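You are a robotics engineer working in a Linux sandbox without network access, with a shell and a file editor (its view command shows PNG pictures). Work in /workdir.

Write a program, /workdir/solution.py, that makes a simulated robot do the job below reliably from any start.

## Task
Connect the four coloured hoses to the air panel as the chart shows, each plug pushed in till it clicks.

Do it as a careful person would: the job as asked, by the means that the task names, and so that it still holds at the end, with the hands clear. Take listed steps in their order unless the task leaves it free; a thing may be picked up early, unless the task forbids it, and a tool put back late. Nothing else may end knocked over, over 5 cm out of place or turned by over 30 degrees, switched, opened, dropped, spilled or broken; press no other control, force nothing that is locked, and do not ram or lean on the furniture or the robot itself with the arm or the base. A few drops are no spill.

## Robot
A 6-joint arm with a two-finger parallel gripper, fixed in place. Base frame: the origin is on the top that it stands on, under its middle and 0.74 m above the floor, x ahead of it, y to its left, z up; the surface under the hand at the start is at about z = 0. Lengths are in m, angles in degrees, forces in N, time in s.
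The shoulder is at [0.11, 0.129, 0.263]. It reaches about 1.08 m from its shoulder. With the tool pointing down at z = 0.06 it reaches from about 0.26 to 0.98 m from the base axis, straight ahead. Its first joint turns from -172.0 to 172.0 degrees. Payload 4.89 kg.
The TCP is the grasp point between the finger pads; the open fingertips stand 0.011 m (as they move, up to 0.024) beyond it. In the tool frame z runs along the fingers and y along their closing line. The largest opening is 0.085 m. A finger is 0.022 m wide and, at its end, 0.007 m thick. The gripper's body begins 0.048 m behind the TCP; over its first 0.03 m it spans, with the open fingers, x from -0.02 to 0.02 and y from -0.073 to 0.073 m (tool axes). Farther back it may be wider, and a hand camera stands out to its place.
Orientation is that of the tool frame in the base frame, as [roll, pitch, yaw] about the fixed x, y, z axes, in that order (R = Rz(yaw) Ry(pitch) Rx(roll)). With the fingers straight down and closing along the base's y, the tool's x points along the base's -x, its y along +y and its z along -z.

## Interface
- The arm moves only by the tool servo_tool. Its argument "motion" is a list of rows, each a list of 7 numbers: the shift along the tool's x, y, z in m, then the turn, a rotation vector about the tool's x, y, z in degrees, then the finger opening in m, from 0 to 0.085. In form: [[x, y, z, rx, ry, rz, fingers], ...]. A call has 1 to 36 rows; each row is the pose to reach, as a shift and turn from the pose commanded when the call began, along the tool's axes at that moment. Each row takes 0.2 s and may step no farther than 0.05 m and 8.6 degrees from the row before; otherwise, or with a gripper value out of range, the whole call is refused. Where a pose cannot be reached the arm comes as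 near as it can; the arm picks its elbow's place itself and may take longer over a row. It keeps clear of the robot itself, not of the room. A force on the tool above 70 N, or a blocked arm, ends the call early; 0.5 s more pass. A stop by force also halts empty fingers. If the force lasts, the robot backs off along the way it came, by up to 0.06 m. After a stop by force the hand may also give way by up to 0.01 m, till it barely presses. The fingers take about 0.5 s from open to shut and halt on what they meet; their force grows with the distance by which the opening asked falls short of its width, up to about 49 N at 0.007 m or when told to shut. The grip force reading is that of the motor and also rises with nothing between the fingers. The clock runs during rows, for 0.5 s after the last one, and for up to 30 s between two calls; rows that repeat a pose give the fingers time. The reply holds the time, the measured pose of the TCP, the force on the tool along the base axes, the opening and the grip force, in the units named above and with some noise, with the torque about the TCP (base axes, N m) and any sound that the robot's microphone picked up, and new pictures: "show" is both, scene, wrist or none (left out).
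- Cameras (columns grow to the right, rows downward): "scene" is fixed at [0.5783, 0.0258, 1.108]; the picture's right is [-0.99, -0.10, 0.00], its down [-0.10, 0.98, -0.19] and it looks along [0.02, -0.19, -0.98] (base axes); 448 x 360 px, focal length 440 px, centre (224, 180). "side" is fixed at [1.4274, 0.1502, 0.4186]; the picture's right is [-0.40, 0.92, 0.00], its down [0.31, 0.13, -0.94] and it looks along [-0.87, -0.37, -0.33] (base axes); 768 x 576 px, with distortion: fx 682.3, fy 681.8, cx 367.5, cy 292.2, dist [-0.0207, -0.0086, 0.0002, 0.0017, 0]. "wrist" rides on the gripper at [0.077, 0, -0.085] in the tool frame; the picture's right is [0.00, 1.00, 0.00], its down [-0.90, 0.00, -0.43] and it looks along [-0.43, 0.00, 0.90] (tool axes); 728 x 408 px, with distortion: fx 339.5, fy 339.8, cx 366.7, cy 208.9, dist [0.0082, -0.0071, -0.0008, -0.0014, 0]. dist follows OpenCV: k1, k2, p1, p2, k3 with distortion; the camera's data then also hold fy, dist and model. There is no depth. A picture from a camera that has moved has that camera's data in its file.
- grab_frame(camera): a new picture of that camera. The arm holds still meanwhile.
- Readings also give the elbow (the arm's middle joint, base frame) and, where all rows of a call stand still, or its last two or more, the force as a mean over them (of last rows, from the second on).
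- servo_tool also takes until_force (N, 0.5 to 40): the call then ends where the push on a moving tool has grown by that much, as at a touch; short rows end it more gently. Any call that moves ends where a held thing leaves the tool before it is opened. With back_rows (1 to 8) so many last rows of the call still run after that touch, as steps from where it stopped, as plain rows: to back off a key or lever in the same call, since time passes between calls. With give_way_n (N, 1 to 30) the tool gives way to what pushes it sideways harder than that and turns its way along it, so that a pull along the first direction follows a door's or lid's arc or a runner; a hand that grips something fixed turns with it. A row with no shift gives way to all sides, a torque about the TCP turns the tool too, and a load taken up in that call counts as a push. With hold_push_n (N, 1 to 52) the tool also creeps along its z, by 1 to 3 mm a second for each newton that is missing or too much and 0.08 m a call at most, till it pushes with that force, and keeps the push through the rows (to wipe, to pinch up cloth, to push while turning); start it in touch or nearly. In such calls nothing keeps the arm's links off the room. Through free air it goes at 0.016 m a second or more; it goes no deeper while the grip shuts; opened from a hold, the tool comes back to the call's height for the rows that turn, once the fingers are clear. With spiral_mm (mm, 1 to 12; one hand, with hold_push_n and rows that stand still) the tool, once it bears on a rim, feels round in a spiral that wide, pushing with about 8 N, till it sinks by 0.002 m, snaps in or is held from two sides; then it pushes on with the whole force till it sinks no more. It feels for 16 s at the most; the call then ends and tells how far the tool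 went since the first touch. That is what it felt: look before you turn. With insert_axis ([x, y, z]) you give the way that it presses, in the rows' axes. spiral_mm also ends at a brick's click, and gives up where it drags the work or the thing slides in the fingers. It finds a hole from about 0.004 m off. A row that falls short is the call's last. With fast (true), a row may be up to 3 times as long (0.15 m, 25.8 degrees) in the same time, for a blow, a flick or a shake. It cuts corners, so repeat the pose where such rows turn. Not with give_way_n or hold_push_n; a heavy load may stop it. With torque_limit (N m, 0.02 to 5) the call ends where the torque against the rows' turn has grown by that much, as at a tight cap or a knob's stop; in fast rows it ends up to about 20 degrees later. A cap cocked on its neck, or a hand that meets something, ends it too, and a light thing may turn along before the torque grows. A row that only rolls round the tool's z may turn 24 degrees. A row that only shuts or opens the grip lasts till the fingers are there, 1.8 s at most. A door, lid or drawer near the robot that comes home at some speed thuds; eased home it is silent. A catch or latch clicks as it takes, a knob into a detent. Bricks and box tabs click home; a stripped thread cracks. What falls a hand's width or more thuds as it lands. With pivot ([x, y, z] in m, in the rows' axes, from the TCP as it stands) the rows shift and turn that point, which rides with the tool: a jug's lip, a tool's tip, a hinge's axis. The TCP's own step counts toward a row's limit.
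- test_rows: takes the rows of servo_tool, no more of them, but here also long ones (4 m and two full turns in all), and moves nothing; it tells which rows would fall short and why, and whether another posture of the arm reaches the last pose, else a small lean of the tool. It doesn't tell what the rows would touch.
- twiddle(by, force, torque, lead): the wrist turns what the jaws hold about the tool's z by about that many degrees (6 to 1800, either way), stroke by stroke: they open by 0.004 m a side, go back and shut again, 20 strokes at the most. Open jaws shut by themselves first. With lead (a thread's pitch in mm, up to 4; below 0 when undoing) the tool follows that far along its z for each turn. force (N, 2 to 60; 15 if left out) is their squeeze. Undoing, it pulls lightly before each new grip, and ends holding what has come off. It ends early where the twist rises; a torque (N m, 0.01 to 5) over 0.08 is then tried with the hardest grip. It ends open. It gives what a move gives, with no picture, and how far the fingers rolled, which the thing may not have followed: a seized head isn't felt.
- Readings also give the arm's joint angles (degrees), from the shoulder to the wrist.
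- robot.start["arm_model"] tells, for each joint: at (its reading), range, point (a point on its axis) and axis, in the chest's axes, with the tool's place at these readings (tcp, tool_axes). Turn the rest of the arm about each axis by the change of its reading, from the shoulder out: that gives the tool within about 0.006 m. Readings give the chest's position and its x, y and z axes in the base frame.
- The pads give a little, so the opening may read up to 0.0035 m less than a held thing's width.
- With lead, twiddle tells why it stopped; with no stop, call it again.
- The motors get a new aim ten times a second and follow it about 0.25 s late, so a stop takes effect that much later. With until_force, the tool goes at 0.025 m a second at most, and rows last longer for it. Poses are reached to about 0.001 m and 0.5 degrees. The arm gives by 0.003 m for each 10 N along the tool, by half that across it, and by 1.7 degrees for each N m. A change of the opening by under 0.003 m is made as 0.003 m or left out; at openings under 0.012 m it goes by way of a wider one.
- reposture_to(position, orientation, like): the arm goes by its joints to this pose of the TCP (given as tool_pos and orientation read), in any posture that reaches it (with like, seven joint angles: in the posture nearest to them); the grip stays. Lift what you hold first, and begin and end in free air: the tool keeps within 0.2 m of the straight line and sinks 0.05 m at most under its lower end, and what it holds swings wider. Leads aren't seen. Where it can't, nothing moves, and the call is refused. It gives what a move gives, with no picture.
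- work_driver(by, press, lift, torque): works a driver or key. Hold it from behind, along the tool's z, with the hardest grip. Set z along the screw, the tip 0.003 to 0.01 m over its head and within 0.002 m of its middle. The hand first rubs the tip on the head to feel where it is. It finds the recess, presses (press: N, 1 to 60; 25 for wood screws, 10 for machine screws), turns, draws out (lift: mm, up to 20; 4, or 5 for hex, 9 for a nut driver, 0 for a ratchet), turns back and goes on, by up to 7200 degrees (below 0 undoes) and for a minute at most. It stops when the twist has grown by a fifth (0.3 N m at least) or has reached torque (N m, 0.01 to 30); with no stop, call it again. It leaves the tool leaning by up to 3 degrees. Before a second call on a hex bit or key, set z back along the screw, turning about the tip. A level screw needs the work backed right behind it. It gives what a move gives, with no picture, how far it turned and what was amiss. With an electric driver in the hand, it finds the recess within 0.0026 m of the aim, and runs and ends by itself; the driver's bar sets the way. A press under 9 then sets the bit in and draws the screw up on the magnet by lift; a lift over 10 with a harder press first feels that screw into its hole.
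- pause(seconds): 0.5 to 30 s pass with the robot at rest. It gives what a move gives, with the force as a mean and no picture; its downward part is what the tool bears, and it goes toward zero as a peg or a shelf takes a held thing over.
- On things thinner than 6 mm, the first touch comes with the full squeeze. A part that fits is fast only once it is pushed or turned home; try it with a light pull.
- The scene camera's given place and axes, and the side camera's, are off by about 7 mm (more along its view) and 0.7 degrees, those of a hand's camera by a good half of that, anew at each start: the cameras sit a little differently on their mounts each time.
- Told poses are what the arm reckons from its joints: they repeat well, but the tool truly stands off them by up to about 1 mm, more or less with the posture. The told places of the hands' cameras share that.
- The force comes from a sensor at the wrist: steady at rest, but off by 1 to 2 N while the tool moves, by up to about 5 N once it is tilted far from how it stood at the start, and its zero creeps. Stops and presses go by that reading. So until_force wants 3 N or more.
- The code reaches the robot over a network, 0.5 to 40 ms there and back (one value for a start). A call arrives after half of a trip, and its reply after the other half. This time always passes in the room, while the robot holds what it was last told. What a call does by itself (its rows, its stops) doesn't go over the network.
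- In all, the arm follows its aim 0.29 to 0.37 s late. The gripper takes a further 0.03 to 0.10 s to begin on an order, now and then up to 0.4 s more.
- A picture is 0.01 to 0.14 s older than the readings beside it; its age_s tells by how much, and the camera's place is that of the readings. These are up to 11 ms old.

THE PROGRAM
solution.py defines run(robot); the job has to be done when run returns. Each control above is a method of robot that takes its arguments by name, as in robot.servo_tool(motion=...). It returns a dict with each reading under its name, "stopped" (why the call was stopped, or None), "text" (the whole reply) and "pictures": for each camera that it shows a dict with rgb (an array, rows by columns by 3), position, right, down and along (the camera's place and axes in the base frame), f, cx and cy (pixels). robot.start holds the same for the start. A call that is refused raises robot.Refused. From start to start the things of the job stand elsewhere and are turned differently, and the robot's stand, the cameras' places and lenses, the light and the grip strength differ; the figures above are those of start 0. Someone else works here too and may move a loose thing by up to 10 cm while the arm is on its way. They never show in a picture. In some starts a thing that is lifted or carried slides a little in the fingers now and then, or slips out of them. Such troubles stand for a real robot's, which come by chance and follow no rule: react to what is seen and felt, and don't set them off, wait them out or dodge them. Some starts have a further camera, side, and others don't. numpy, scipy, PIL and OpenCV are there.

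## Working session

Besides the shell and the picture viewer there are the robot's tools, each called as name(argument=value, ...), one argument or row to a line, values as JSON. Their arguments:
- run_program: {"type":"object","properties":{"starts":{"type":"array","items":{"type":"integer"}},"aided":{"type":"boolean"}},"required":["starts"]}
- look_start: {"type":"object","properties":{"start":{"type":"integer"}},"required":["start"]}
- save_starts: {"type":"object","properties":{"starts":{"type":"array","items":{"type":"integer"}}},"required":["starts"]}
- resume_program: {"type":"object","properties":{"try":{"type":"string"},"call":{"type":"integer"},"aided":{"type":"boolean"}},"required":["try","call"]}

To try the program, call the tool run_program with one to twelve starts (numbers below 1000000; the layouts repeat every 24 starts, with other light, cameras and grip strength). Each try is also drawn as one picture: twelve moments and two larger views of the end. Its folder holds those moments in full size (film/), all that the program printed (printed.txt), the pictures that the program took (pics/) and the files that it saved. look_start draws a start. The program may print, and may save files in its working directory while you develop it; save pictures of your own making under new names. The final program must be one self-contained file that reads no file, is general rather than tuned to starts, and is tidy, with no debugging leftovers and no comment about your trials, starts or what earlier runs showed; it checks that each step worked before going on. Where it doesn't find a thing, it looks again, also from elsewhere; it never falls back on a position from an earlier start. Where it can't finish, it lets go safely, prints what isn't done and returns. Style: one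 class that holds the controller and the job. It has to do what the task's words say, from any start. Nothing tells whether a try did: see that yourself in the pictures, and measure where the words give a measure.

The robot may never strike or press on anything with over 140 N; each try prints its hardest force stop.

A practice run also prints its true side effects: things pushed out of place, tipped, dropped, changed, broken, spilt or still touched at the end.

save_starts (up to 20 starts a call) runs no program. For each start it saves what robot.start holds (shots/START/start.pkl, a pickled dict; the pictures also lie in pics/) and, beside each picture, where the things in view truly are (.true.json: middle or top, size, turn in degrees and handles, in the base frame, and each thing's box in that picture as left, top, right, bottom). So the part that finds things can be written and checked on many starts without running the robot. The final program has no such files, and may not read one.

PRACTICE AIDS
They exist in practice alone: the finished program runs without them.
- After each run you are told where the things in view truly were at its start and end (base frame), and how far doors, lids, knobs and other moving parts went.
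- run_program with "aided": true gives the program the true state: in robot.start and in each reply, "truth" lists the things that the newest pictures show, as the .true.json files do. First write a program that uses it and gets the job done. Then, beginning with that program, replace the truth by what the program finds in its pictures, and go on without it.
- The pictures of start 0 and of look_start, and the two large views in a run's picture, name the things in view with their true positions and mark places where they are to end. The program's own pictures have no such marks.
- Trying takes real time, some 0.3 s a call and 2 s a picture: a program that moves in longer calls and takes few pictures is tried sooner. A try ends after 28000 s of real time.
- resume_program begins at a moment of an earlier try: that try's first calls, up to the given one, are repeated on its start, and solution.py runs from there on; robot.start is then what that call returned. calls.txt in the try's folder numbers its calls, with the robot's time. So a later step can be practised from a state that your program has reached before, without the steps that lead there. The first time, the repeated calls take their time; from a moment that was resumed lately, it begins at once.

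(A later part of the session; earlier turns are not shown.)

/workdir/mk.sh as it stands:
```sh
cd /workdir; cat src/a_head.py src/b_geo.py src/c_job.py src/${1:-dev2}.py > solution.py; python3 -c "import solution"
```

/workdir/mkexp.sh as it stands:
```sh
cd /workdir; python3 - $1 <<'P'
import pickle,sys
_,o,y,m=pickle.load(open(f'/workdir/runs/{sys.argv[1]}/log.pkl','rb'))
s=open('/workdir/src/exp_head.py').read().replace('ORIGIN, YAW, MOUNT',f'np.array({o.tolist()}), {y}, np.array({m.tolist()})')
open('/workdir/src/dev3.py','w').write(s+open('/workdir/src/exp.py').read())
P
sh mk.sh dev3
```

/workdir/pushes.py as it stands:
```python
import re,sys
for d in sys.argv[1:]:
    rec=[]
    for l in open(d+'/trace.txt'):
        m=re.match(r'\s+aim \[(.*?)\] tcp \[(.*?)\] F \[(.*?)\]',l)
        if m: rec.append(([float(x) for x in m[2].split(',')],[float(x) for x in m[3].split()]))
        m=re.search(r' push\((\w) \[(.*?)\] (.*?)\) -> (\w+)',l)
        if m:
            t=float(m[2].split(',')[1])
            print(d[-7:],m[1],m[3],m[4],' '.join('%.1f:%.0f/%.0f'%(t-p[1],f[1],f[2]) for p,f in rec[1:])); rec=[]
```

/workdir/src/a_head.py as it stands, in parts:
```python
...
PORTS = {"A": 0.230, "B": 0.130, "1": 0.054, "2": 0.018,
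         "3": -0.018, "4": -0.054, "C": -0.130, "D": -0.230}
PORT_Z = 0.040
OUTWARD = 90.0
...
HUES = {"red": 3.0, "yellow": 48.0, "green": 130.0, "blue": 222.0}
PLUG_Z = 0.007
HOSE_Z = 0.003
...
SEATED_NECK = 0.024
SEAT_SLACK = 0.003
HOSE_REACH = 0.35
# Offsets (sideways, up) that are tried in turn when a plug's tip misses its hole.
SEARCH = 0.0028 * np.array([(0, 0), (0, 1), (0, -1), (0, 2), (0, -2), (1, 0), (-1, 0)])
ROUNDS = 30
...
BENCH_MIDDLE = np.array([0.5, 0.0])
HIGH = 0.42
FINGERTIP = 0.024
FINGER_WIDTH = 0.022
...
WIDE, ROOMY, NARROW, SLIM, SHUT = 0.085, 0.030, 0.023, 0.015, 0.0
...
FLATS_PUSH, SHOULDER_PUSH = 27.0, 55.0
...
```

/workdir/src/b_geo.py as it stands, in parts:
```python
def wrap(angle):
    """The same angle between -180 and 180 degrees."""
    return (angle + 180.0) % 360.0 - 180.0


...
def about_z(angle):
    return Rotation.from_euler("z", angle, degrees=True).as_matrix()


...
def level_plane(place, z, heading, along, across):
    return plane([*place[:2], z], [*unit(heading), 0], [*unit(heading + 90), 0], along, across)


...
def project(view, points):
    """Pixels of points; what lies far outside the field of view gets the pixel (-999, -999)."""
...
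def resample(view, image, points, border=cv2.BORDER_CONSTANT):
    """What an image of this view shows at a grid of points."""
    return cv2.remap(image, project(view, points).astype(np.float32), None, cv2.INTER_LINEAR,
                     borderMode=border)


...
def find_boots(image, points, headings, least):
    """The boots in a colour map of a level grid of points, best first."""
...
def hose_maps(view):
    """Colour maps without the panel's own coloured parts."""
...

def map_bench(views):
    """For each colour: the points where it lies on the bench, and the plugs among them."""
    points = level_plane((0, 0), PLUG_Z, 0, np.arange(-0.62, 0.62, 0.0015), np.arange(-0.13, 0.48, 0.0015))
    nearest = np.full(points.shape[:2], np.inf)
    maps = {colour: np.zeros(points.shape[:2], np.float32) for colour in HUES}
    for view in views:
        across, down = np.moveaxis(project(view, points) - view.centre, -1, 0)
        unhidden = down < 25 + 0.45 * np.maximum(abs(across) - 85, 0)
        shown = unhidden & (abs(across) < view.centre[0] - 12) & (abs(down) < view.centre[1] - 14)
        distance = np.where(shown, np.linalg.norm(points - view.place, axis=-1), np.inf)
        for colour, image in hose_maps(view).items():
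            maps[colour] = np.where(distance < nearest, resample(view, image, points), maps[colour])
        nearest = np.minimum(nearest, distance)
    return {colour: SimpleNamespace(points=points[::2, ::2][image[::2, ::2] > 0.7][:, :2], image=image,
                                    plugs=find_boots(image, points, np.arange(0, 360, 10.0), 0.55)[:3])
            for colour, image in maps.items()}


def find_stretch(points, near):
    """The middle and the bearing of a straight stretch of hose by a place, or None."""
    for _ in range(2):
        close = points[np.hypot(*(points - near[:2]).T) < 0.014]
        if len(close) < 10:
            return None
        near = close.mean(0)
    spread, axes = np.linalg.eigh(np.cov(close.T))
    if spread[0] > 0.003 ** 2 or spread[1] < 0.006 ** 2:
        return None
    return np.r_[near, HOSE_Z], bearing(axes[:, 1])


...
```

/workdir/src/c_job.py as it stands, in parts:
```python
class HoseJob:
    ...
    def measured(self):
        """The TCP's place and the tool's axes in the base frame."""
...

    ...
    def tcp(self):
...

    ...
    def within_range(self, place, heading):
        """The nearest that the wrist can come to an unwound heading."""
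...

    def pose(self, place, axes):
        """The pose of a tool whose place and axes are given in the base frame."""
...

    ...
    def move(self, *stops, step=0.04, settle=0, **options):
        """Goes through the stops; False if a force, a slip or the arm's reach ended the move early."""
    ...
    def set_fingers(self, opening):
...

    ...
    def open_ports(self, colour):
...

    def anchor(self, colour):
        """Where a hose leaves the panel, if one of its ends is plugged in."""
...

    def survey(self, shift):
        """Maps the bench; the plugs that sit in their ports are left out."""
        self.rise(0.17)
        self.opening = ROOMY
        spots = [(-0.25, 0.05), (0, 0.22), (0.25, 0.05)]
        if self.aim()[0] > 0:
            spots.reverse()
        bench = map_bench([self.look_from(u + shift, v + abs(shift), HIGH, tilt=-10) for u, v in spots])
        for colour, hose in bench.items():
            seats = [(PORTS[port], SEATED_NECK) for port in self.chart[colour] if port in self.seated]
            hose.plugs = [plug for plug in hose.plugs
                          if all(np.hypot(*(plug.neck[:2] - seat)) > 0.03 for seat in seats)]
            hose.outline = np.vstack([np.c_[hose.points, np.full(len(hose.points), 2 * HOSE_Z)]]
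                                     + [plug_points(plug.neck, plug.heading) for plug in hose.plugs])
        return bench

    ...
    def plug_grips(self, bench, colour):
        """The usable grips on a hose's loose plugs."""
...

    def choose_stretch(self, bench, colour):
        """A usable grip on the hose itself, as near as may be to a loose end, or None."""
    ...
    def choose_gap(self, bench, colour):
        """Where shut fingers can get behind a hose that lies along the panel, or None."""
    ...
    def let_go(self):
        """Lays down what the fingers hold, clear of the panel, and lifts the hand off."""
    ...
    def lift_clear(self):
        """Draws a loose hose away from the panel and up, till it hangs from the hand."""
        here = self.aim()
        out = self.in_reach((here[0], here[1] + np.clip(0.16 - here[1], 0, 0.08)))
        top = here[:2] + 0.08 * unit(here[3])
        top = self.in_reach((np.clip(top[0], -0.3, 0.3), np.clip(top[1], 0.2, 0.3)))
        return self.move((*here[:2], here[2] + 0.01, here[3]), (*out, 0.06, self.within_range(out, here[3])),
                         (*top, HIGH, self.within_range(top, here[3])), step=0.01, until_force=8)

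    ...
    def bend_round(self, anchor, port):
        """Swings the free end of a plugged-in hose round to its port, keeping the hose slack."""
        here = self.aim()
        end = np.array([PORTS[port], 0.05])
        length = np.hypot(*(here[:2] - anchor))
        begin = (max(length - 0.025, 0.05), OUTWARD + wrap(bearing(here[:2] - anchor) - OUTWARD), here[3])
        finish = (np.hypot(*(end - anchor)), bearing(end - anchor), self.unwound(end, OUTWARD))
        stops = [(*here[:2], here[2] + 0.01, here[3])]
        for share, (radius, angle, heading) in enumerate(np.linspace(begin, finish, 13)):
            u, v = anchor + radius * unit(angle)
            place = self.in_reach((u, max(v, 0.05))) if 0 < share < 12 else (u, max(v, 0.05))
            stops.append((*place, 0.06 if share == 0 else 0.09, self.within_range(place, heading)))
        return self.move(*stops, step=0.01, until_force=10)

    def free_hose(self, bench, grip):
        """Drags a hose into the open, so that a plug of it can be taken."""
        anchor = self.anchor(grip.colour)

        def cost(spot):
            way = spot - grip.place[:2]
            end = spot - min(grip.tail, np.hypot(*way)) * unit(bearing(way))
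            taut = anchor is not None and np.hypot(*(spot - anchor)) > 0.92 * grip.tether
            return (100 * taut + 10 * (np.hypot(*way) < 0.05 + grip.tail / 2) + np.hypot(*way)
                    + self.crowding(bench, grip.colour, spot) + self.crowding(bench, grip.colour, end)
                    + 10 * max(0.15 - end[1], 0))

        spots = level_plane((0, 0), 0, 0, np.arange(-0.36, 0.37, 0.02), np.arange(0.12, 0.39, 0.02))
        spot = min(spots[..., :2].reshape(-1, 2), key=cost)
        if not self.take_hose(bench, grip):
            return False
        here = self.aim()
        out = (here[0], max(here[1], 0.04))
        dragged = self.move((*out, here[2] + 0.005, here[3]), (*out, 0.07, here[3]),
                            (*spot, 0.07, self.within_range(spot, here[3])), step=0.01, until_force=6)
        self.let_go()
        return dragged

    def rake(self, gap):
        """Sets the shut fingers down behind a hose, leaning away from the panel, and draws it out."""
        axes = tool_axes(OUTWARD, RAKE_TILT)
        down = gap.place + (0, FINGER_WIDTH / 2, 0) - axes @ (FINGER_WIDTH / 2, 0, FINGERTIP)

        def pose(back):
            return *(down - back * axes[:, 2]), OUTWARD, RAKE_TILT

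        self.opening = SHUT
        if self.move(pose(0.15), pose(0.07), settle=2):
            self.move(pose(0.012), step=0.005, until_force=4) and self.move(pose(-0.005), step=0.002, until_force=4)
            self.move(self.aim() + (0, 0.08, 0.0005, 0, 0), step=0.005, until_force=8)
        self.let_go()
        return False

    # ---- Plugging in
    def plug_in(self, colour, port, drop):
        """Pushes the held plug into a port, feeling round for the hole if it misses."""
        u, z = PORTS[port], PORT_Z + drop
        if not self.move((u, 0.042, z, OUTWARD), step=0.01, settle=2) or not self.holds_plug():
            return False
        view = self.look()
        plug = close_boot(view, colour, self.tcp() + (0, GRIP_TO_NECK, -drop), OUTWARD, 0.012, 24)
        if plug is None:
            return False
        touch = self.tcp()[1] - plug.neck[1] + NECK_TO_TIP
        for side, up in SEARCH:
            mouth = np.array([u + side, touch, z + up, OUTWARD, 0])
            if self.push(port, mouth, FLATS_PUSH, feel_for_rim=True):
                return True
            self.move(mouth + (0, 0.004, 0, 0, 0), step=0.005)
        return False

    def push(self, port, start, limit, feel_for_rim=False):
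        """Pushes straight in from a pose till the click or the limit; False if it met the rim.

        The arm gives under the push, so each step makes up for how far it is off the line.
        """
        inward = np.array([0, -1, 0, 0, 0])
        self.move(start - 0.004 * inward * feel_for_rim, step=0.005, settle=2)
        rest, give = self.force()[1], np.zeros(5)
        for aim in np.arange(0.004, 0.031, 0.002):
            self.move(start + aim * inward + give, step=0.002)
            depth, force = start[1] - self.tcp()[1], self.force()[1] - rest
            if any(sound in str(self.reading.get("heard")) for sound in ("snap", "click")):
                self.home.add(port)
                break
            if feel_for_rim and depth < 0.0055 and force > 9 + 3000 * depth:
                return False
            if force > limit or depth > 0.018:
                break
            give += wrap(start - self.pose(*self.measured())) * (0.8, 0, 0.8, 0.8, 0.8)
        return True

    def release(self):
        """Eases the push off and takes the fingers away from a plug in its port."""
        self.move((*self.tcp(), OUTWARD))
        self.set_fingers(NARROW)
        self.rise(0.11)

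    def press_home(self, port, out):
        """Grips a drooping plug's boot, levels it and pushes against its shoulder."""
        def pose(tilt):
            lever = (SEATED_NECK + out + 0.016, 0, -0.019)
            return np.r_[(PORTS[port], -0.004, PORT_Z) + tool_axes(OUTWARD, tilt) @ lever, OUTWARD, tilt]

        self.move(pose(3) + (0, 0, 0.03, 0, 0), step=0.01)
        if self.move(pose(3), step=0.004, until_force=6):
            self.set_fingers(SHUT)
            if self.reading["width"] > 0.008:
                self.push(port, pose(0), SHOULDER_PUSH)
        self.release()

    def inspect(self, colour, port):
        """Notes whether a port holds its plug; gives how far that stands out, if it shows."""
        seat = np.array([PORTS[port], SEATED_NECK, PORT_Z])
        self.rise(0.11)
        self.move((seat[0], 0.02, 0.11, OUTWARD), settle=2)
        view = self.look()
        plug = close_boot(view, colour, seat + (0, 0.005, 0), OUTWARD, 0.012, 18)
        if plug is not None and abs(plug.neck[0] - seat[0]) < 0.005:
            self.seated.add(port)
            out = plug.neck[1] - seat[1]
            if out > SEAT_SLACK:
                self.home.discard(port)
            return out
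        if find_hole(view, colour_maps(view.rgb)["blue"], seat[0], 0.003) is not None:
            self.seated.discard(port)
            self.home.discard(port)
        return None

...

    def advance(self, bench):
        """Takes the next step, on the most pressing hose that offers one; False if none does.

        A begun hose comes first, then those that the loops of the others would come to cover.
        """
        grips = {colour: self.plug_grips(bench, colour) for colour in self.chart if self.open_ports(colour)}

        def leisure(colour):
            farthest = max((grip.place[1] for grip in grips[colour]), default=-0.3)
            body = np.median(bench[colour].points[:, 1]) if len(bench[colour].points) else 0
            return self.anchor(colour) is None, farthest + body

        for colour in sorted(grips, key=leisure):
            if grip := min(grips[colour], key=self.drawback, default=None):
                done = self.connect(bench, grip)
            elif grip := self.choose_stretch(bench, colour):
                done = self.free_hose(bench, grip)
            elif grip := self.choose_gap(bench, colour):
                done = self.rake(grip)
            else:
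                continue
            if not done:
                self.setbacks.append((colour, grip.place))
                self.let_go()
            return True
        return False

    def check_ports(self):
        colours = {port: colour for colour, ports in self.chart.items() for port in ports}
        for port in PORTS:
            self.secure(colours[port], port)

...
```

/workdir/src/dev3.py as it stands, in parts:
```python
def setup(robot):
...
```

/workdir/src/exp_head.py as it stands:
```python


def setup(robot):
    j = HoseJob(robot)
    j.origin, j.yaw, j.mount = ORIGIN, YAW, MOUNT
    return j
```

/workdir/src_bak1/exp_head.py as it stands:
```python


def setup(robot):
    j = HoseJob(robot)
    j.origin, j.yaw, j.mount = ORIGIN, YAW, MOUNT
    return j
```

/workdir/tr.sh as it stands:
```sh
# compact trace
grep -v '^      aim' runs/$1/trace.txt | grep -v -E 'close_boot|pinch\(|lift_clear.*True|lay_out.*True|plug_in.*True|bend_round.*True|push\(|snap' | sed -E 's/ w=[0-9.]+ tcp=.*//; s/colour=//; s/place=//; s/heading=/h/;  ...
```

View /workdir/v/a.png

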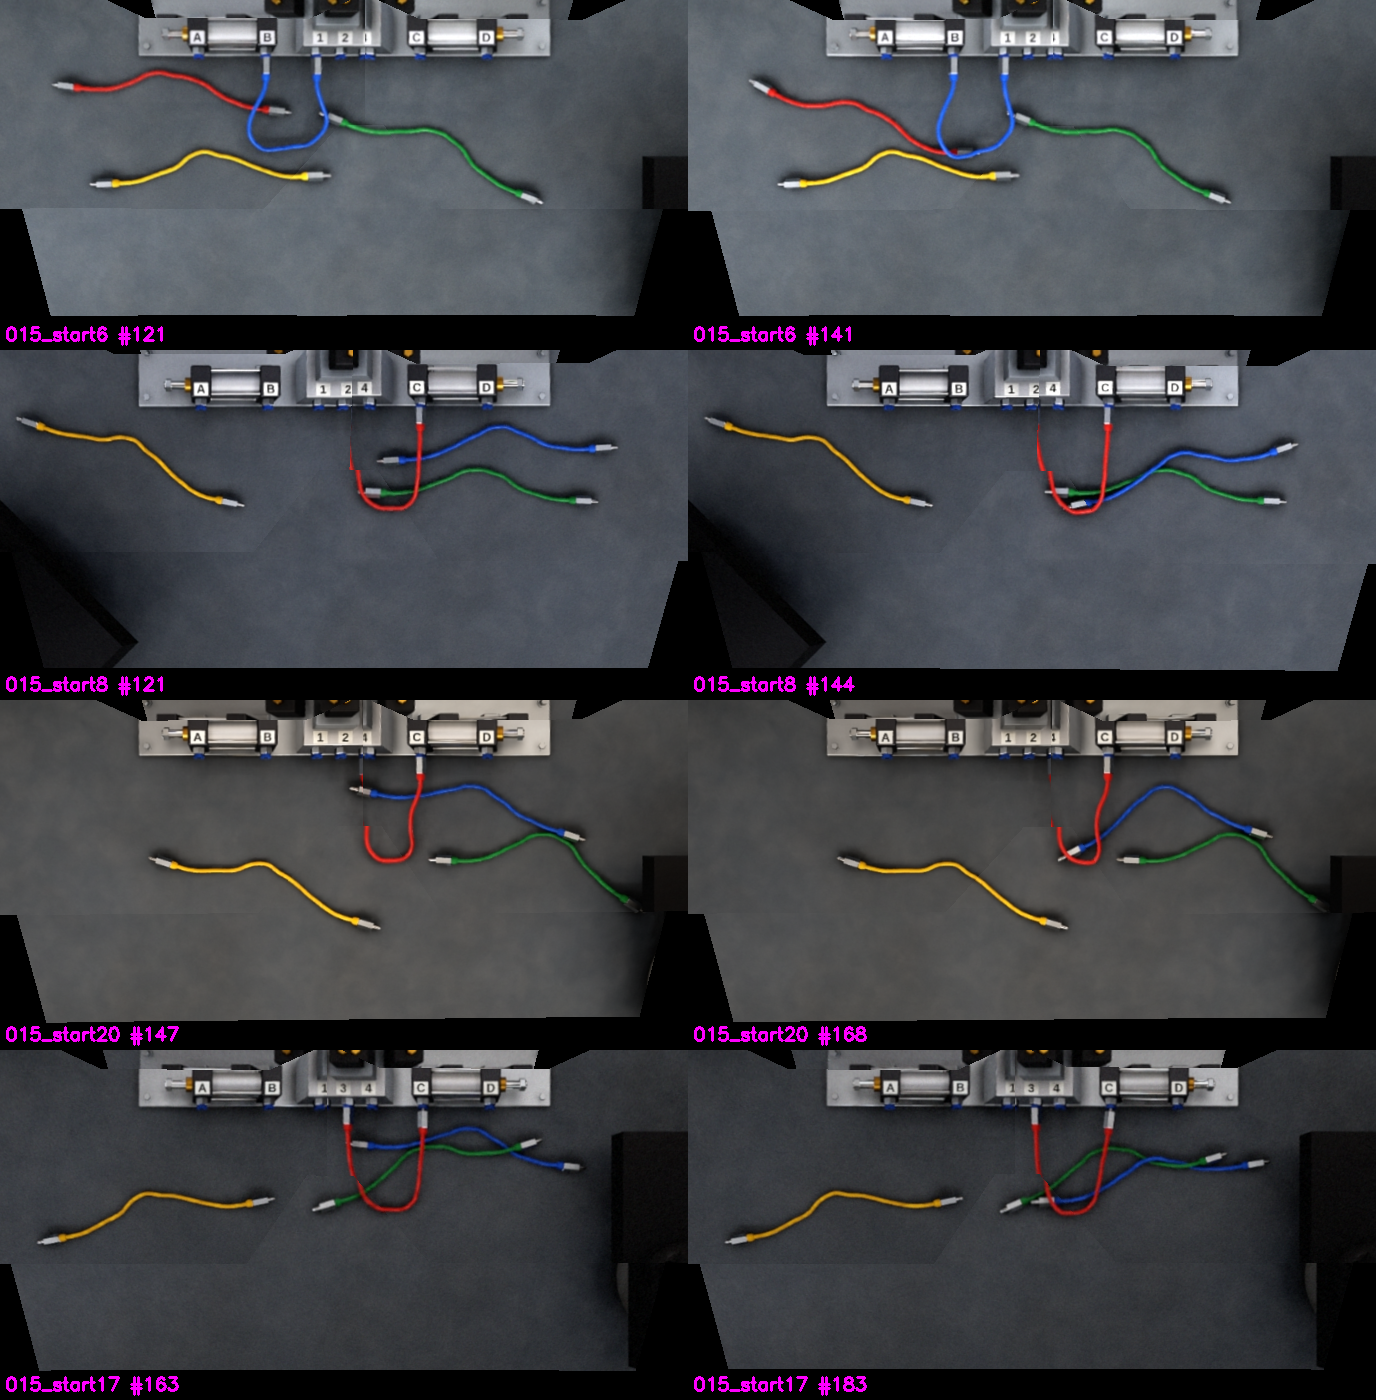

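```bash
cd /workdir; python3 - <<'P'
h=open('src/a_head.py').read()
h=h.replace("HOSE_REACH = 0.35\n","HOSE_REACH = 0.35\nLOOP_REACH = 0.21\n")
h=h.replace("HIGH = 0.42\n","HIGH, OVER_LOOPS = 0.42, 0.09\n")
open('src/a_head.py','w').write(h)

g=open('src/b_geo.py').read()
a=g.index('def map_bench('); b=g.index('def find_stretch(')
g=g[:a]+'''def map_bench(views):
    """For each colour: the points where it lies on the bench, and the plugs among them.

    What arches over the bench shows elsewhere in each view; all these places make up its spread.
    """
    points = level_plane((0, 0), PLUG_Z, 0, np.arange(-0.62, 0.62, 0.0015), np.arange(-0.13, 0.48, 0.0015))
    nearest = np.full(points.shape[:2], np.inf)
    maps = {colour: np.zeros(points.shape[:2], np.float32) for colour in HUES}
    spreads = dict(maps)
    for view in views:
        across, down = np.moveaxis(project(view, points) - view.centre, -1, 0)
        unhidden = down < 25 + 0.45 * np.maximum(abs(across) - 85, 0)
        shown = unhidden & (abs(across) < view.centre[0] - 12) & (abs(down) < view.centre[1] - 14)
        distance = np.where(shown, np.linalg.norm(points - view.place, axis=-1), np.inf)
        for colour, image in hose_maps(view).items():
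            seen = resample(view, image, points)
            maps[colour] = np.where(distance < nearest, seen, maps[colour])
            spreads[colour] = np.maximum(spreads[colour], seen)
        nearest = np.minimum(nearest, distance)

    def marked(image):
        return points[::2, ::2, :2][image[::2, ::2] > 0.7]

    return {colour: SimpleNamespace(points=marked(image), spread=marked(spreads[colour]),
                                    plugs=find_boots(image, points, np.arange(0, 360, 10.0), 0.55)[:3])
            for colour, image in maps.items()}


'''+g[b:]
open('src/b_geo.py','w').write(g)

c=open('src/c_job.py').read()
def rep(a,b):
    global c
    assert c.count(a)==1,(c.count(a),a)
    c=c.replace(a,b)
rep('''            hose.outline = np.vstack([np.c_[hose.points, np.full(len(hose.points), 2 * HOSE_Z)]]
''','''            body, top = (hose.spread, 0.03) if len(seats) == 2 else (hose.points, 2 * HOSE_Z)
            hose.outline = np.vstack([np.c_[body, np.full(len(body), top)]]
''')
rep('''        return self.move((*here[:2], here[2] + 0.01, here[3]), (*out, 0.06, self.within_range(out, here[3])),
                         (*top, HIGH, self.within_range(top, here[3])), step=0.01, until_force=8)''',
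'''        return self.move((*here[:2], OVER_LOOPS, here[3]), (*out, 0.12, self.within_range(out, here[3])),
                         (*top, HIGH, self.within_range(top, here[3])), step=0.01, until_force=8)''')
rep('''0.06 if share == 0 else 0.09''','''0.06 if share == 0 else OVER_LOOPS''')
rep('''10 * max(0.15 - end[1], 0))''','''20 * max(LOOP_REACH + 0.02 - end[1], 0))''')
rep('''(*out, 0.07, here[3]),
                            (*spot, 0.07, self.within_range(spot, here[3])), step=0.01, until_force=6)''','''(*out, OVER_LOOPS, here[3]),
                            (*spot, OVER_LOOPS, self.within_range(spot, here[3])), step=0.01, until_force=8)''')
a=c.index('        for side, up in SEARCH:'); b=c.index('    def release(')
c=c[:a]+'''        for side, up in SEARCH:
            mouth = np.array([u + side, touch, z + up, OUTWARD, 0])
            self.move(mouth + (0, 0.004, 0, 0, 0), step=0.005, settle=2)
            if self.push(port, mouth, self.force(), FLATS_PUSH, feel_for_rim=True):
                return True
            self.move((self.tcp()[0], touch + 0.004, self.tcp()[2], OUTWARD), step=0.005)
        return False

    def push(self, port, start, rest, limit, feel_for_rim=False):
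        """Pushes in from a pose till the click or the limit; False if the plug met the port's rim.

        A side load wedges a plug, so each step yields to it and makes up for the arm's bending.
        """
        give = np.zeros(5)
        for aim in np.arange(0.004, 0.031, 0.002):
            self.move(start + give - (0, aim, 0, 0, 0), step=0.002)
            depth, force = start[1] - self.tcp()[1], self.force() - rest
            if any(sound in str(self.reading.get("heard")) for sound in ("snap", "click")):
                self.home.add(port)
                break
            if feel_for_rim and depth < 0.0055 and force[1] > 9 + 3000 * depth:
                return False
            if force[1] > limit or depth > 0.018:
                break
            give[:3] += force * (0.00015, 0, 0.00015)
            give[3:] += 0.8 * wrap(start - self.pose(*self.measured()))[3:]
        return True

'''+c[b:]
a=c.index('    def press_home('); b=c.index('    def inspect(')
c=c[:a]+'''    def press_home(self, port, out):
        """Grips a plug by its boot, so that the fingers push against its shoulder."""
        start = np.array([PORTS[port], SEATED_NECK + out + FINGER_WIDTH / 2 + 0.001, PORT_Z + 0.017, OUTWARD, 0])
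        self.opening = NARROW
        self.move(start + (0, 0, 0.03, 0, 0), step=0.01)
        if self.move(start, step=0.004, settle=2, until_force=6):
            rest = self.force()
            self.set_fingers(SHUT)
            if self.reading["width"] > 0.008:
                self.push(port, start, rest, SHOULDER_PUSH)
        self.release()

'''+c[b:]
a=c.index('    def advance('); b=c.index('    def check_ports(')
c=c[:a]+'''    def covers(self, colour, place):
        """Whether the loop of this hose will lie over or close by a place."""
        low, high = sorted(PORTS[port] for port in self.chart[colour])
        return low - 0.05 < place[0] < high + 0.05 and place[1] < LOOP_REACH

    def attempt(self, step, bench, grip):
        """Does a step if there is a grip for it, and remembers where one fails."""
        if grip is not None and not step(bench, grip):
            self.setbacks.append((grip.colour, grip.place))
            self.let_go()
        return grip is not None

    def draw_out(self, bench, colour):
        return (self.attempt(self.free_hose, bench, self.choose_stretch(bench, colour))
                or self.attempt(self.rake, bench, self.choose_gap(bench, colour)))

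    def advance(self, bench):
        """Takes the next step; False if no hose offers one.

        A begun hose is finished first. Before another is begun, the hoses that its loop
        would trap are drawn out.
        """
        grips = {colour: self.plug_grips(bench, colour) for colour in self.chart if self.open_ports(colour)}
        loose = [colour for colour in grips if self.anchor(colour) is None]
        trapped = {colour: [other for other in loose if colour in loose and other != colour
                            and all(self.covers(colour, grip.place) for grip in grips[other])]
                   for colour in grips}

        def leisure(colour):
            return colour in loose, len(trapped[colour]), max((grip.place[1] for grip in grips[colour]), default=0)

        return any(any(self.draw_out(bench, other) for other in trapped[colour])
                   or self.attempt(self.connect, bench, min(grips[colour], key=self.drawback, default=None))
                   or self.draw_out(bench, colour) for colour in sorted(grips, key=leisure))

'''+c[b:]
rep("    def rake(self, gap):","    def rake(self, bench, gap):")
rep('''            self.move(pose(0.012), step=0.005, until_force=4) and self.move(pose(-0.005), step=0.002, until_force=4)
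            self.move(self.aim() + (0, 0.08, 0.0005, 0, 0), step=0.005, until_force=8)
        self.let_go()
        return False
''','''            if self.move(pose(0.012), step=0.005, until_force=4):
                self.move(pose(-0.005), step=0.002, until_force=4)
            self.move(self.aim() + (0, 0.08, 0.0005, 0, 0), step=0.005, until_force=8)
        return False
''')
open('src/c_job.py','w').write(c)
s=open('pushes.py').read().replace("(.*?)\\) -> (\\w+)","\\[.*?\\] (.*?)\\) -> (\\w+)")
open('pushes.py','w').write(s)
P
sh mk.sh dev2; cat > ev.sh <<'E'
# notable events of a try
for d in runs/$1_start*; do b=$(basename $d); echo == $b; sh tr.sh $b 200 | grep -E 'False|-> None$|heard|rake|free_hose|Error|Traceback' | grep -v -E 'let_go|press_home|check_ports|choose_' | sed -E 's/stopped=stopped in (row [0-9]+): (.{0,40}).*F=/\1 \2 F=/; s/ tether=[^}]*//' | cut -c1-150; done
E
```

```text
(no output)
```

run_program(
  starts=[2,4,5,7,9,11,17,19],
)

```text
start 2: the program ran to its end; ended at 618 s after 387 calls; force stops 0; side effects: none; picture: runs/018_start2/film.png
truly, at the start (base frame, m): blue air hose middle [0.34, -0.232, 0.004]; blue hose plug middle [0.488, -0.319, 0.007], turned -50.0 degrees; blue hose plug middle [0.214, -0.118, 0.007], turned -23.0 degrees; yellow air hose middle [0.728, -0.354, 0.004]; yellow hose plug middle [0.866, -0.455, 0.007], turned -52.0 degrees; yellow hose plug middle [0.616, -0.226, 0.007], turned -28.0 degrees; red air hose middle [0.646, -0.551, 0.004]; red hose plug middle [0.747, -0.688, 0.007], turned -71.0 degrees; red hose plug middle [0.575, -0.396, 0.007], turned -47.0 degrees; green air hose middle [0.424, -0.104, 0.004]; green hose plug middle [0.555, -0.213, 0.007], turned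 -59.0 degrees; green hose plug middle [0.318, 0.03, 0.007], turned -42.0 degrees
truly, at the end (base frame, m): blue air hose middle [0.592, -0.39, 0.021]; blue hose plug middle [0.498, -0.427, 0.04], turned -85.0 degrees; blue hose plug middle [0.552, -0.481, 0.04], turned 42.0 degrees; yellow air hose middle [0.602, -0.421, 0.031]; yellow hose plug middle [0.622, -0.551, 0.04], turned -82.0 degrees; yellow hose plug middle [0.473, -0.401, 0.04], turned 44.0 degrees; red air hose middle [0.475, -0.273, 0.026]; red hose plug middle [0.447, -0.376, 0.04], turned 123.0 degrees; red hose plug middle [0.369, -0.296, 0.04], turned 135.0 degrees; green air hose middle [0.42, -0.228, 0.021]; green hose plug middle [0.298, -0.225, 0.04], turned -142.0 degrees; green hose plug middle [0.422, -0.35, 0.04], turned 39.0 degrees; hose chart middle [0.246, -0.529, 0.133], turned 134.0 degrees
All four hoses are connected.
setbacks 0 pushes 9 press 1 free 1 rake 0 short 0 real 673

start 4: the program ran to its end; ended at 704 s after 441 calls; force stops 0; side effects: none; picture: runs/018_start4/film.png
truly, at the start (base frame, m): blue air hose middle [0.494, -0.34, 0.004]; blue hose plug middle [0.658, -0.293, 0.007], turned 5.0 degrees; blue hose plug middle [0.323, -0.354, 0.007], turned 26.0 degrees; yellow air hose middle [0.896, -0.231, 0.004]; yellow hose plug middle [1.064, -0.201, 0.007], turned -12.0 degrees; yellow hose plug middle [0.726, -0.225, 0.007], turned 30.0 degrees; red air hose middle [0.83, -0.239, 0.011]; red hose plug middle [1.0, -0.235, 0.007], turned 94.0 degrees; red hose plug middle [0.662, -0.216, 0.007], turned -97.0 degrees; green air hose middle [0.304, -0.212, 0.004]; green hose plug middle [0.456, -0.134, 0.007], turned 8.0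 degrees; green hose plug middle [0.14, -0.257, 0.007], turned 25.0 degrees
truly, at the end (base frame, m): blue air hose middle [0.693, -0.256, 0.02]; blue hose plug middle [0.654, -0.349, 0.04], turned -96.0 degrees; blue hose plug middle [0.73, -0.349, 0.04], turned 89.0 degrees; yellow air hose middle [0.724, -0.272, 0.03]; yellow hose plug middle [0.83, -0.349, 0.039], turned -63.0 degrees; yellow hose plug middle [0.618, -0.349, 0.04], turned 17.0 degrees; red air hose middle [0.523, -0.261, 0.024]; red hose plug middle [0.582, -0.349, 0.04], turned -32.0 degrees; red hose plug middle [0.47, -0.349, 0.04], turned 37.0 degrees; green air hose middle [0.458, -0.263, 0.025]; green hose plug middle [0.37, -0.349, 0.04], turned -81.0 degrees; green hose plug middle [0.546, -0.349, 0.04], turned 83.0 degrees; hose chart middle [0.515, -0.585, 0.133], turned -178.0 degrees
All four hoses are connected.
setbacks 0 pushes 13 press 5 free 1 rake 0 short 0 real 748

start 5: the program ran to its end; ended at 694 s after 427 calls; force stops 0; side effects: none; picture: runs/018_start5/film.png
truly, at the start (base frame, m): blue air hose middle [0.242, -0.292, 0.004]; blue hose plug middle [0.402, -0.237, 0.007], turned -9.0 degrees; blue hose plug middle [0.077, -0.334, 0.007], turned 36.0 degrees; yellow air hose middle [0.732, -0.265, 0.004]; yellow hose plug middle [0.899, -0.245, 0.007], turned -68.0 degrees; yellow hose plug middle [0.565, -0.247, 0.007], turned 67.0 degrees; red air hose middle [0.826, -0.262, 0.006]; red hose plug middle [0.996, -0.26, 0.007], turned -20.0 degrees; red hose plug middle [0.661, -0.222, 0.007], turned 89.0 degrees; green air hose middle [0.397, -0.069, 0.004]; green hose plug middle [0.553, -0.003, 0.007], turned 4.0 degrees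; green hose plug middle [0.229, -0.102, 0.007], turned 21.0 degrees; hose chart middle [0.514, -0.548, 0.133], turned -178.0 degrees
truly, at the end (base frame, m): blue air hose middle [0.642, -0.205, 0.024]; blue hose plug middle [0.604, -0.299, 0.04], turned -151.0 degrees; blue hose plug middle [0.68, -0.299, 0.04], turned 0.0 degrees; yellow air hose middle [0.674, -0.225, 0.021]; yellow hose plug middle [0.78, -0.299, 0.039], turned -84.0 degrees; yellow hose plug middle [0.568, -0.298, 0.04], turned 103.0 degrees; red air hose middle [0.478, -0.21, 0.022]; red hose plug middle [0.532, -0.299, 0.04], turned -161.0 degrees; red hose plug middle [0.42, -0.299, 0.04], turned 68.0 degrees; green air hose middle [0.408, -0.213, 0.022]; green hose plug middle [0.32, -0.299, 0.04], turned -89.0 degrees; green hose plug middle [0.496, -0.299, 0.04], turned 80.0 degrees; hose chart middle [0.514, -0.548, 0.133], turned -178.0 degrees
All four hoses are connected.
setbacks 0 pushes 12 press 4 free 1 rake 0 short 0 real 726

start 7: the program ran to its end; ended at 762 s after 503 calls; force stops 0; side effects: none; picture: runs/018_start7/film.png
truly, at the start (base frame, m): blue air hose middle [0.4, -0.313, 0.004]; blue hose plug middle [0.568, -0.283, 0.007], turned -10.0 degrees; blue hose plug middle [0.23, -0.308, 0.007], turned 17.0 degrees; yellow air hose middle [0.889, -0.244, 0.004]; yellow hose plug middle [1.06, -0.252, 0.007], turned -13.0 degrees; yellow hose plug middle [0.724, -0.201, 0.007], turned 20.0 degrees; red air hose middle [0.774, -0.3, 0.006]; red hose plug middle [0.933, -0.237, 0.008], turned -168.0 degrees; red hose plug middle [0.607, -0.333, 0.007], turned -32.0 degrees; green air hose middle [0.482, -0.126, 0.004]; green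 hose plug middle [0.652, -0.135, 0.007], turned -22.0 degrees; green hose plug middle [0.317, -0.083, 0.007], turned -5.0 degrees; hose chart middle [0.585, -0.583, 0.133], turned -179.0 degrees
truly, at the end (base frame, m): blue air hose middle [0.692, -0.256, 0.022]; blue hose plug middle [0.654, -0.349, 0.04], turned -105.0 degrees; blue hose plug middle [0.73, -0.349, 0.04], turned 47.0 degrees; yellow air hose middle [0.724, -0.276, 0.021]; yellow hose plug middle [0.83, -0.349, 0.04], turned -144.0 degrees; yellow hose plug middle [0.618, -0.349, 0.04], turned 60.0 degrees; red air hose middle [0.526, -0.258, 0.024]; red hose plug middle [0.582, -0.349, 0.04], turned 134.0 degrees; red hose plug middle [0.47, -0.349, 0.04], turned -27.0 degrees; green air hose middle [0.458, -0.264, 0.021]; green hose plug middle [0.37, -0.349, 0.04], turned -84.0 degrees; green hose plug middle [0.546, -0.349, 0.04], turned 97.0 degrees; hose chart middle [0.585, -0.583, 0.133], turned -179.0 degrees
All four hoses are connected.
setbacks 1 pushes 15 press 7 free 2 rake 0 short 0 real 775

start 9: the program ran to its end; ended at 622 s after 373 calls; force stops 0; side effects: none; picture: runs/018_start9/film.png
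truly, at the start (base frame, m): blue air hose middle [0.348, -0.204, 0.004]; blue hose plug middle [0.509, -0.149, 0.007], turned -1.0 degrees; blue hose plug middle [0.179, -0.224, 0.007], turned 26.0 degrees; yellow air hose middle [0.841, -0.09, 0.004]; yellow hose plug middle [1.011, -0.075, 0.007], turned -10.0 degrees; yellow hose plug middle [0.672, -0.069, 0.007], turned 13.0 degrees; red air hose middle [0.728, -0.228, 0.004]; red hose plug middle [0.896, -0.2, 0.007], turned -8.0 degrees; red hose plug middle [0.557, -0.22, 0.007], turned 16.0 degrees; green air hose middle [0.474, -0.081, 0.004]; green hose plug middle [0.638, -0.125, 0.007], turned -34.0 degrees; green hose plug middle [0.322, -0.003, 0.007], turned -17.0 degrees
truly, at the end (base frame, m): blue air hose middle [0.693, -0.156, 0.022]; blue hose plug middle [0.654, -0.249, 0.04], turned -8.0 degrees; blue hose plug middle [0.73, -0.249, 0.04], turned 8.0 degrees; yellow air hose middle [0.725, -0.176, 0.021]; yellow hose plug middle [0.83, -0.249, 0.04], turned -100.0 degrees; yellow hose plug middle [0.618, -0.249, 0.04], turned 24.0 degrees; red air hose middle [0.526, -0.158, 0.021]; red hose plug middle [0.47, -0.249, 0.04], turned -105.0 degrees; red hose plug middle [0.582, -0.249, 0.04], turned -99.0 degrees; green air hose middle [0.458, -0.163, 0.024]; green hose plug middle [0.37, -0.249, 0.04], turned -79.0 degrees; green hose plug middle [0.546, -0.249, 0.04], turned -161.0 degrees; hose chart middle [0.606, -0.489, 0.133], turned 177.0 degrees
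All four hoses are connected.
setbacks 0 pushes 9 press 1 free 1 rake 0 short 0 real 663

start 11: the program ran to its end; ended at 696 s after 457 calls; force stops 0; side effects: none; picture: runs/018_start11/film.png
truly, at the start (base frame, m): blue air hose middle [0.387, -0.193, 0.004]; blue hose plug middle [0.552, -0.239, 0.007], turned -35.0 degrees; blue hose plug middle [0.236, -0.115, 0.007], turned -8.0 degrees; yellow air hose middle [0.807, -0.167, 0.004]; yellow hose plug middle [0.977, -0.182, 0.007], turned -20.0 degrees; yellow hose plug middle [0.644, -0.117, 0.007], turned 4.0 degrees; red air hose middle [0.772, -0.296, 0.004]; red hose plug middle [0.931, -0.234, 0.007], turned 4.0 degrees; red hose plug middle [0.604, -0.325, 0.007], turned 28.0 degrees; green air hose middle [0.352, -0.281, 0.004]; green hose plug middle [0.521, -0.298, 0.007], turned -25.0 degrees; green hose plug middle [0.189, -0.229, 0.007], turned -8.0 degrees; hose chart middle [0.508, -0.586, 0.133], turned 176.0 degrees
truly, at the end (base frame, m): blue air hose middle [0.697, -0.254, 0.02]; blue hose plug middle [0.654, -0.345, 0.038], turned -39.0 degrees; blue hose plug middle [0.73, -0.349, 0.04], turned 137.0 degrees; yellow air hose middle [0.724, -0.272, 0.031]; yellow hose plug middle [0.83, -0.349, 0.04], turned -1.0 degrees; yellow hose plug middle [0.618, -0.349, 0.04], turned 166.0 degrees; red air hose middle [0.524, -0.257, 0.023]; red hose plug middle [0.47, -0.349, 0.04], turned -6.0 degrees; red hose plug middle [0.582, -0.349, 0.04], turned -5.0 degrees; green air hose middle [0.458, -0.264, 0.021]; green hose plug middle [0.37, -0.349, 0.04], turned -12.0 degrees; green hose plug middle [0.546, -0.349, 0.04], turned 108.0 degrees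; hose chart middle [0.508, -0.586, 0.133], turned 176.0 degrees
Not done: no plug has clicked home in port 1
setbacks 0 pushes 15 press 7 free 0 rake 0 short 0 real 738

start 17: the program ran to its end; ended at 714 s after 464 calls; force stops 0; side effects: none; picture: runs/018_start17/film.png
truly, at the start (base frame, m): blue air hose middle [0.354, -0.21, 0.004]; blue hose plug middle [0.525, -0.21, 0.007], turned -20.0 degrees; blue hose plug middle [0.188, -0.175, 0.007], turned 35.0 degrees; yellow air hose middle [0.855, -0.106, 0.004]; yellow hose plug middle [1.018, -0.057, 0.007], turned 1.0 degrees; yellow hose plug middle [0.685, -0.12, 0.007], turned 25.0 degrees; red air hose middle [0.721, -0.246, 0.004]; red hose plug middle [0.89, -0.216, 0.007], turned -7.0 degrees; red hose plug middle [0.55, -0.248, 0.007], turned 12.0 degrees; green air hose middle [0.423, -0.179, 0.005]; green hose plug middle [0.579, -0.112, 0.007], turned -4.0 degrees; green hose plug middle [0.256, -0.211, 0.008], turned -162.0 degrees; hose chart middle [0.529, -0.48, 0.133], turned 180.0 degrees
truly, at the end (base frame, m): blue air hose middle [0.643, -0.157, 0.026]; blue hose plug middle [0.604, -0.249, 0.04], turned 87.0 degrees; blue hose plug middle [0.68, -0.249, 0.04], turned -15.0 degrees; yellow air hose middle [0.674, -0.176, 0.02]; yellow hose plug middle [0.78, -0.249, 0.04], turned -102.0 degrees; yellow hose plug middle [0.568, -0.249, 0.04], turned 28.0 degrees; red air hose middle [0.475, -0.158, 0.022]; red hose plug middle [0.42, -0.249, 0.04], turned -176.0 degrees; red hose plug middle [0.532, -0.249, 0.04], turned 88.0 degrees; green air hose middle [0.408, -0.164, 0.02]; green hose plug middle [0.32, -0.249, 0.04], turned -69.0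 degrees; green hose plug middle [0.496, -0.249, 0.04], turned 87.0 degrees; hose chart middle [0.529, -0.48, 0.133], turned 180.0 degrees
All four hoses are connected.
setbacks 1 pushes 14 press 6 free 1 rake 0 short 0 real 765

start 19: the program ran to its end; ended at 716 s after 454 calls; force stops 0; side effects: none; picture: runs/018_start19/film.png
truly, at the start (base frame, m): blue air hose middle [0.464, -0.293, 0.004]; blue hose plug middle [0.632, -0.266, 0.007], turned -18.0 degrees; blue hose plug middle [0.294, -0.298, 0.007], turned 25.0 degrees; yellow air hose middle [0.85, -0.147, 0.004]; yellow hose plug middle [1.016, -0.106, 0.007], turned -2.0 degrees; yellow hose plug middle [0.68, -0.152, 0.007], turned 22.0 degrees; red air hose middle [0.816, -0.263, 0.004]; red hose plug middle [0.984, -0.287, 0.007], turned -26.0 degrees; red hose plug middle [0.656, -0.204, 0.007], turned -2.0 degrees; green air hose middle [0.398, -0.086, 0.004]; green hose plug middle [0.566, -0.062, 0.007], turned -11.0 degrees; green hose plug middle [0.228, -0.074, 0.007], turned 6.0 degrees; hose chart middle [0.701, -0.553, 0.133], turned -179.0 degrees
truly, at the end (base frame, m): blue air hose middle [0.691, -0.205, 0.031]; blue hose plug middle [0.73, -0.299, 0.04], turned -180.0 degrees; blue hose plug middle [0.654, -0.299, 0.04], turned -180.0 degrees; yellow air hose middle [0.724, -0.226, 0.02]; yellow hose plug middle [0.83, -0.299, 0.04], turned -79.0 degrees; yellow hose plug middle [0.618, -0.299, 0.04], turned 12.0 degrees; red air hose middle [0.532, -0.211, 0.023]; red hose plug middle [0.582, -0.298, 0.04], turned -58.0 degrees; red hose plug middle [0.47, -0.299, 0.041], turned -10.0 degrees; green air hose middle [0.457, -0.214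, 0.023]; green hose plug middle [0.37, -0.299, 0.04], turned -104.0 degrees; green hose plug middle [0.546, -0.299, 0.04], turned 147.0 degrees
All four hoses are connected.
setbacks 1 pushes 14 press 6 free 1 rake 0 short 0 real 768
```

```bash
cd /workdir; sh ev.sh 018 | grep -v 'free_hose.*True'; python3 pushes.py runs/018_start11 | grep ' 1 ' | cut -c1-200;  python3 pushes.py runs/018_start* | awk '$3=="55.0" && NF>12' | grep -v 'start11 1' | cut -c1-200; grep -E 'inspect\(blue 1' runs/018_start11/trace.txt | cut -c1-60; grep -B11 -m2 'push(1' runs/018_start11/trace.txt | cut -c1-150 | grep -E 'aim|close'
```

```text
== 018_start11
== 018_start17
t=449 #284-286 take_plug({yellow [33.9, 89.5, 7.0] h70.0 o30.0 room=11.0}) -> None
t=449 #284-286 connect({yellow [33.9, 89.5, 7.0] h70.0 o30.0 room=11.0}) -> False
== 018_start19
t=43 #30-34 take_hose({blue [5.2, 42.8, 3.0] h183.7 o15.0 room=2.5}) -> False
t=43 #30-34 free_hose({blue [5.2, 42.8, 3.0] h183.7 o15.0 room=2.5}) -> False
   #36 servo_tool heard=thud stopped=None F=[0.8, -0.2, -0.9] w=0.0297 []
== 018_start2
== 018_start4
== 018_start5
== 018_start7
t=42 #32-36 take_hose({red [310.0, 118.7, 3.0] h188.6 o15.0 room=5.7}) -> False
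t=42 #32-36 free_hose({red [310.0, 118.7, 3.0] h188.6 o15.0 room=5.7}) -> False
== 018_start9
start11 1 27.0 True 2.6:8/-1 3.8:12/-2 5.9:10/-2 6.6:15/-1 7.0:18/0 7.1:22/0 8.2:26/1 8.3:32/2
start11 1 55.0 True 0.1:17/3 0.1:23/2 0.1:26/2 0.7:30/1 1.2:34/0 2.7:37/-0 3.0:41/1 3.1:46/2 3.1:50/1 3.3:58/2
start11 1 55.0 True 0.8:14/3 0.9:19/2 0.8:26/2 0.9:29/1 1.3:34/2 3.1:34/1 3.3:39/1 3.6:46/2 3.6:50/2 3.6:56/2
start11 1 55.0 True 0.1:17/4 0.1:22/2 0.2:27/3 1.0:31/4 1.3:36/2 2.8:36/1 3.0:40/1 3.3:46/2 3.3:50/3 3.6:56/4 3.6:61/4
start11 1 55.0 True -0.2:19/4 -0.2:25/5 -0.2:28/4 1.0:31/1 1.4:37/2 3.0:36/-1 3.2:41/1 3.5:47/2 3.7:51/2 3.7:57/4
start17 1 55.0 True 0.5:15/3 0.5:18/1 0.6:26/1 1.2:29/0 2.0:32/0 2.9:36/1 3.1:39/1 3.3:45/2 7.2:40/2
start17 B 55.0 True -0.4:17/3 -0.4:20/0 -0.4:26/0 -0.1:32/1 1.2:34/0 2.7:35/1 2.8:41/2 3.0:45/1 7.0:40/2
start19 C 55.0 True 0.8:14/1 0.8:20/1 0.9:26/3 1.0:30/1 1.4:36/2 3.2:37/-0 3.5:42/1 4.0:47/2 4.1:50/1 4.4:56/2
start19 C 55.0 True 0.0:18/3 0.0:23/2 0.0:29/0 0.0:35/2 2.0:34/1 2.3:39/1 3.8:41/2 3.9:46/2 3.9:51/3 4.0:57/2
_start4 3 55.0 True 0.1:15/2 0.1:21/2 0.4:27/2 0.7:31/0 2.2:32/-0 2.3:36/0 2.5:42/-0 2.7:46/1 6.9:41/5
_start7 C 55.0 True 0.5:17/1 0.5:23/2 0.7:28/1 0.9:33/2 2.0:33/-0 2.6:37/0 2.8:41/2 3.0:47/0 3.1:52/3 6.8:50/4
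_start7 3 55.0 True 0.1:17/2 0.1:23/2 0.4:27/2 0.9:32/0 1.6:33/-0 2.9:37/0 3.0:40/0 3.2:46/2 3.3:52/3 3.4:57/4
_start7 3 55.0 True 0.1:17/3 0.0:23/4 0.0:29/2 0.6:33/3 2.9:33/0 3.1:39/3 3.2:41/1 3.4:46/2 3.3:52/2 6.9:50/2
t=90 #56-58 inspect(blue 1) -> 6.0 w=0.0232 tcp=[54.3, 19.8,
t=113 #75-77 inspect(blue 1) -> 6.4 w=0.0227 tcp=[53.9, 19.9
t=136 #94-97 inspect(blue 1) -> 6.4 w=0.0227 tcp=[53.8, 20.2
t=638 #400-403 inspect(blue 1) -> 6.4 w=0.0232 tcp=[54.1, 20
t=661 #421-423 inspect(blue 1) -> 6.4 w=0.0227 tcp=[54.0, 19
t=683 #440-442 inspect(blue 1) -> 6.4 w=0.0232 tcp=[54.2, 19
t=74 #43-43 close_boot(view blue [54.3, 50.9, 40.2] 90.0 12.0 24) -> {neck=[54.1, 50.6, 40.2] score=0.9 heading=87.0} w=0.0159 tcp=[54.3, 41.9, 59.6]
      aim [54.0, 24.3, 59.4] tcp [54.1, 26.2, 58.1] F [ 1.3  6.2 -1.7] g=49.7
      aim [54.2, 22.3, 59.3] tcp [54.2, 25.7, 57.8] F [-0.2  8.2 -0.7] g=50.1
      aim [54.3, 20.3, 59.3] tcp [54.2, 24.5, 57.2] F [ 0.9 11.6 -1.9] g=49.8
      aim [54.4, 18.3, 59.1] tcp [54.4, 22.4, 57.1] F [-0.5 10.  -1.9] g=49.6
      aim [54.4, 16.3, 59.0] tcp [54.4, 21.7, 57.0] F [-1.5 15.1 -0.6] g=49.3
      aim [54.2, 14.3, 59.0] tcp [54.4, 21.3, 57.2] F [-1.2 18.   0. ] g=49.6
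      aim [54.1, 12.3, 59.1] tcp [54.3, 21.2, 57.2] F [-1.2 22.   0.5] g=49.7
      aim [54.0, 10.3, 59.3] tcp [54.3, 20.1, 57.2] F [-0.6 25.9  0.6] g=50.5
      aim [53.9, 8.3, 59.5] tcp [54.2, 20.0, 57.2] F [-2.3 32.2  2.3] g=50.3
      aim [54.0, 38.0, 57.0] tcp [54.2, 42.0, 57.2] F [-2.6 12.1  2.6] g=49.6
      aim [53.7, 36.0, 57.4] tcp [54.1, 41.9, 57.1] F [ 0.1 16.9  2.9] g=49.9
      aim [53.7, 34.0, 57.9] tcp [54.1, 41.9, 57.0] F [-1.  22.8  1.9] g=49.9
      aim [53.7, 32.0, 58.2] tcp [54.4, 41.9, 56.8] F [ 0.  25.7  2.4] g=49.7
      aim [53.7, 30.0, 58.6] tcp [54.0, 41.3, 56.4] F [-0.6 29.7  0.7] g=50.0
      aim [53.7, 28.0, 58.8] tcp [54.0, 40.8, 56.0] F [ 0.2 34.4  0. ] g=49.4
      aim [53.8, 26.0, 58.8] tcp [54.0, 39.3, 55.7] F [-1.3 36.9 -0.1] g=50.0
      aim [53.6, 24.0, 58.9] tcp [54.1, 39.0, 55.7] F [-1.8 40.8  1.1] g=50.0
      aim [53.4, 22.0, 59.1] tcp [53.9, 38.9, 55.7] F [ 1.7 45.5  1.9] g=49.9
      aim [53.7, 20.0, 59.4] tcp [54.0, 38.9, 55.7] F [-2.1 50.3  0.6] g=50.1
      aim [53.5, 18.0, 59.6] tcp [53.9, 38.7, 55.6] F [-1.4 58.3  1.8] g=49.7
```

```bash
cd /workdir; cat > src/exp.py <<'E'
np.set_printoptions(suppress=True)
def run(robot):
    j = setup(robot); j.opening = NARROW; out = open('trace.txt', 'w')
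    port, colour = '1', 'blue'
    u = PORTS[port]; j.seated.add(port)
    def wrench():
        return np.r_[j.force(), about_z(-j.yaw) @ j.reading['moment']]
    def say(t):
        w = wrench() - rest; m = w[3:] + np.cross(j.tcp() - (u, -0.005, PORT_Z), w[:3])
        print(t, np.round(j.aim()[2] * 1000, 1), 'tcp', np.round(j.pose(*j.measured()) * [1000, 1000, 1000, 1, 1], 1), 'F', np.round(w[:3], 1), 'M', np.round(m, 2), j.reading.get('heard'), file=out); out.flush()
    o = j.inspect(colour, port); print(o, file=out)
    start = np.array([u, SEATED_NECK + o + 0.012, PORT_Z + 0.017, 90, 0]); give = np.zeros(5)
    j.move(start + (0, 0, 0.03, 0, 0), start, step=0.01, settle=3); rest = wrench()
    j.set_fingers(SHUT); say('shut')
    lim = []; dz = 0
    for sgn in (-1, 1):
        for _ in range(14):
            dz += sgn * 0.001
            j.move(start + (0, 0, dz, 0, 0)); say('probe')
            if -sgn * (wrench() - rest)[2] > 7: break
        lim.append(j.tcp()[2])
    start[2] = np.mean(lim); j.move(start - (0, 0, 0.001, 0, 0), settle=1); say('mid')
    for d in np.arange(0.003, 0.028, 0.002):
        j.move(start + (0, -d, 0, 0, 0) + give, step=0.002); say('push')
        f = (wrench() - rest)[:3]
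        if j.reading.get('heard') or f[1] > 55: break
        give += wrap(start - j.pose(*j.measured())) * (0.8, 0, 0.8, 0.8, 0.8)
    j.release(); print(j.inspect(colour, port), file=out)
E
sh mkexp.sh 018_start11; grep -n . runs/018_start11/calls.txt | sed -n '54,64p' | tr '\n' ';'
```

```text
54:54 86.2 s servo_tool;55:55 87.8 s servo_tool;56:56 88.9 s servo_tool;57:57 90.2 s servo_tool;58:58 90.2 s grab_frame;59:59 91.7 s servo_tool;60:60 94.3 s servo_tool;61:61 96.0 s servo_tool;62:62 97.2 s servo_tool;63:63 98.4 s servo_tool;64:64 99.4 s servo_tool;
```

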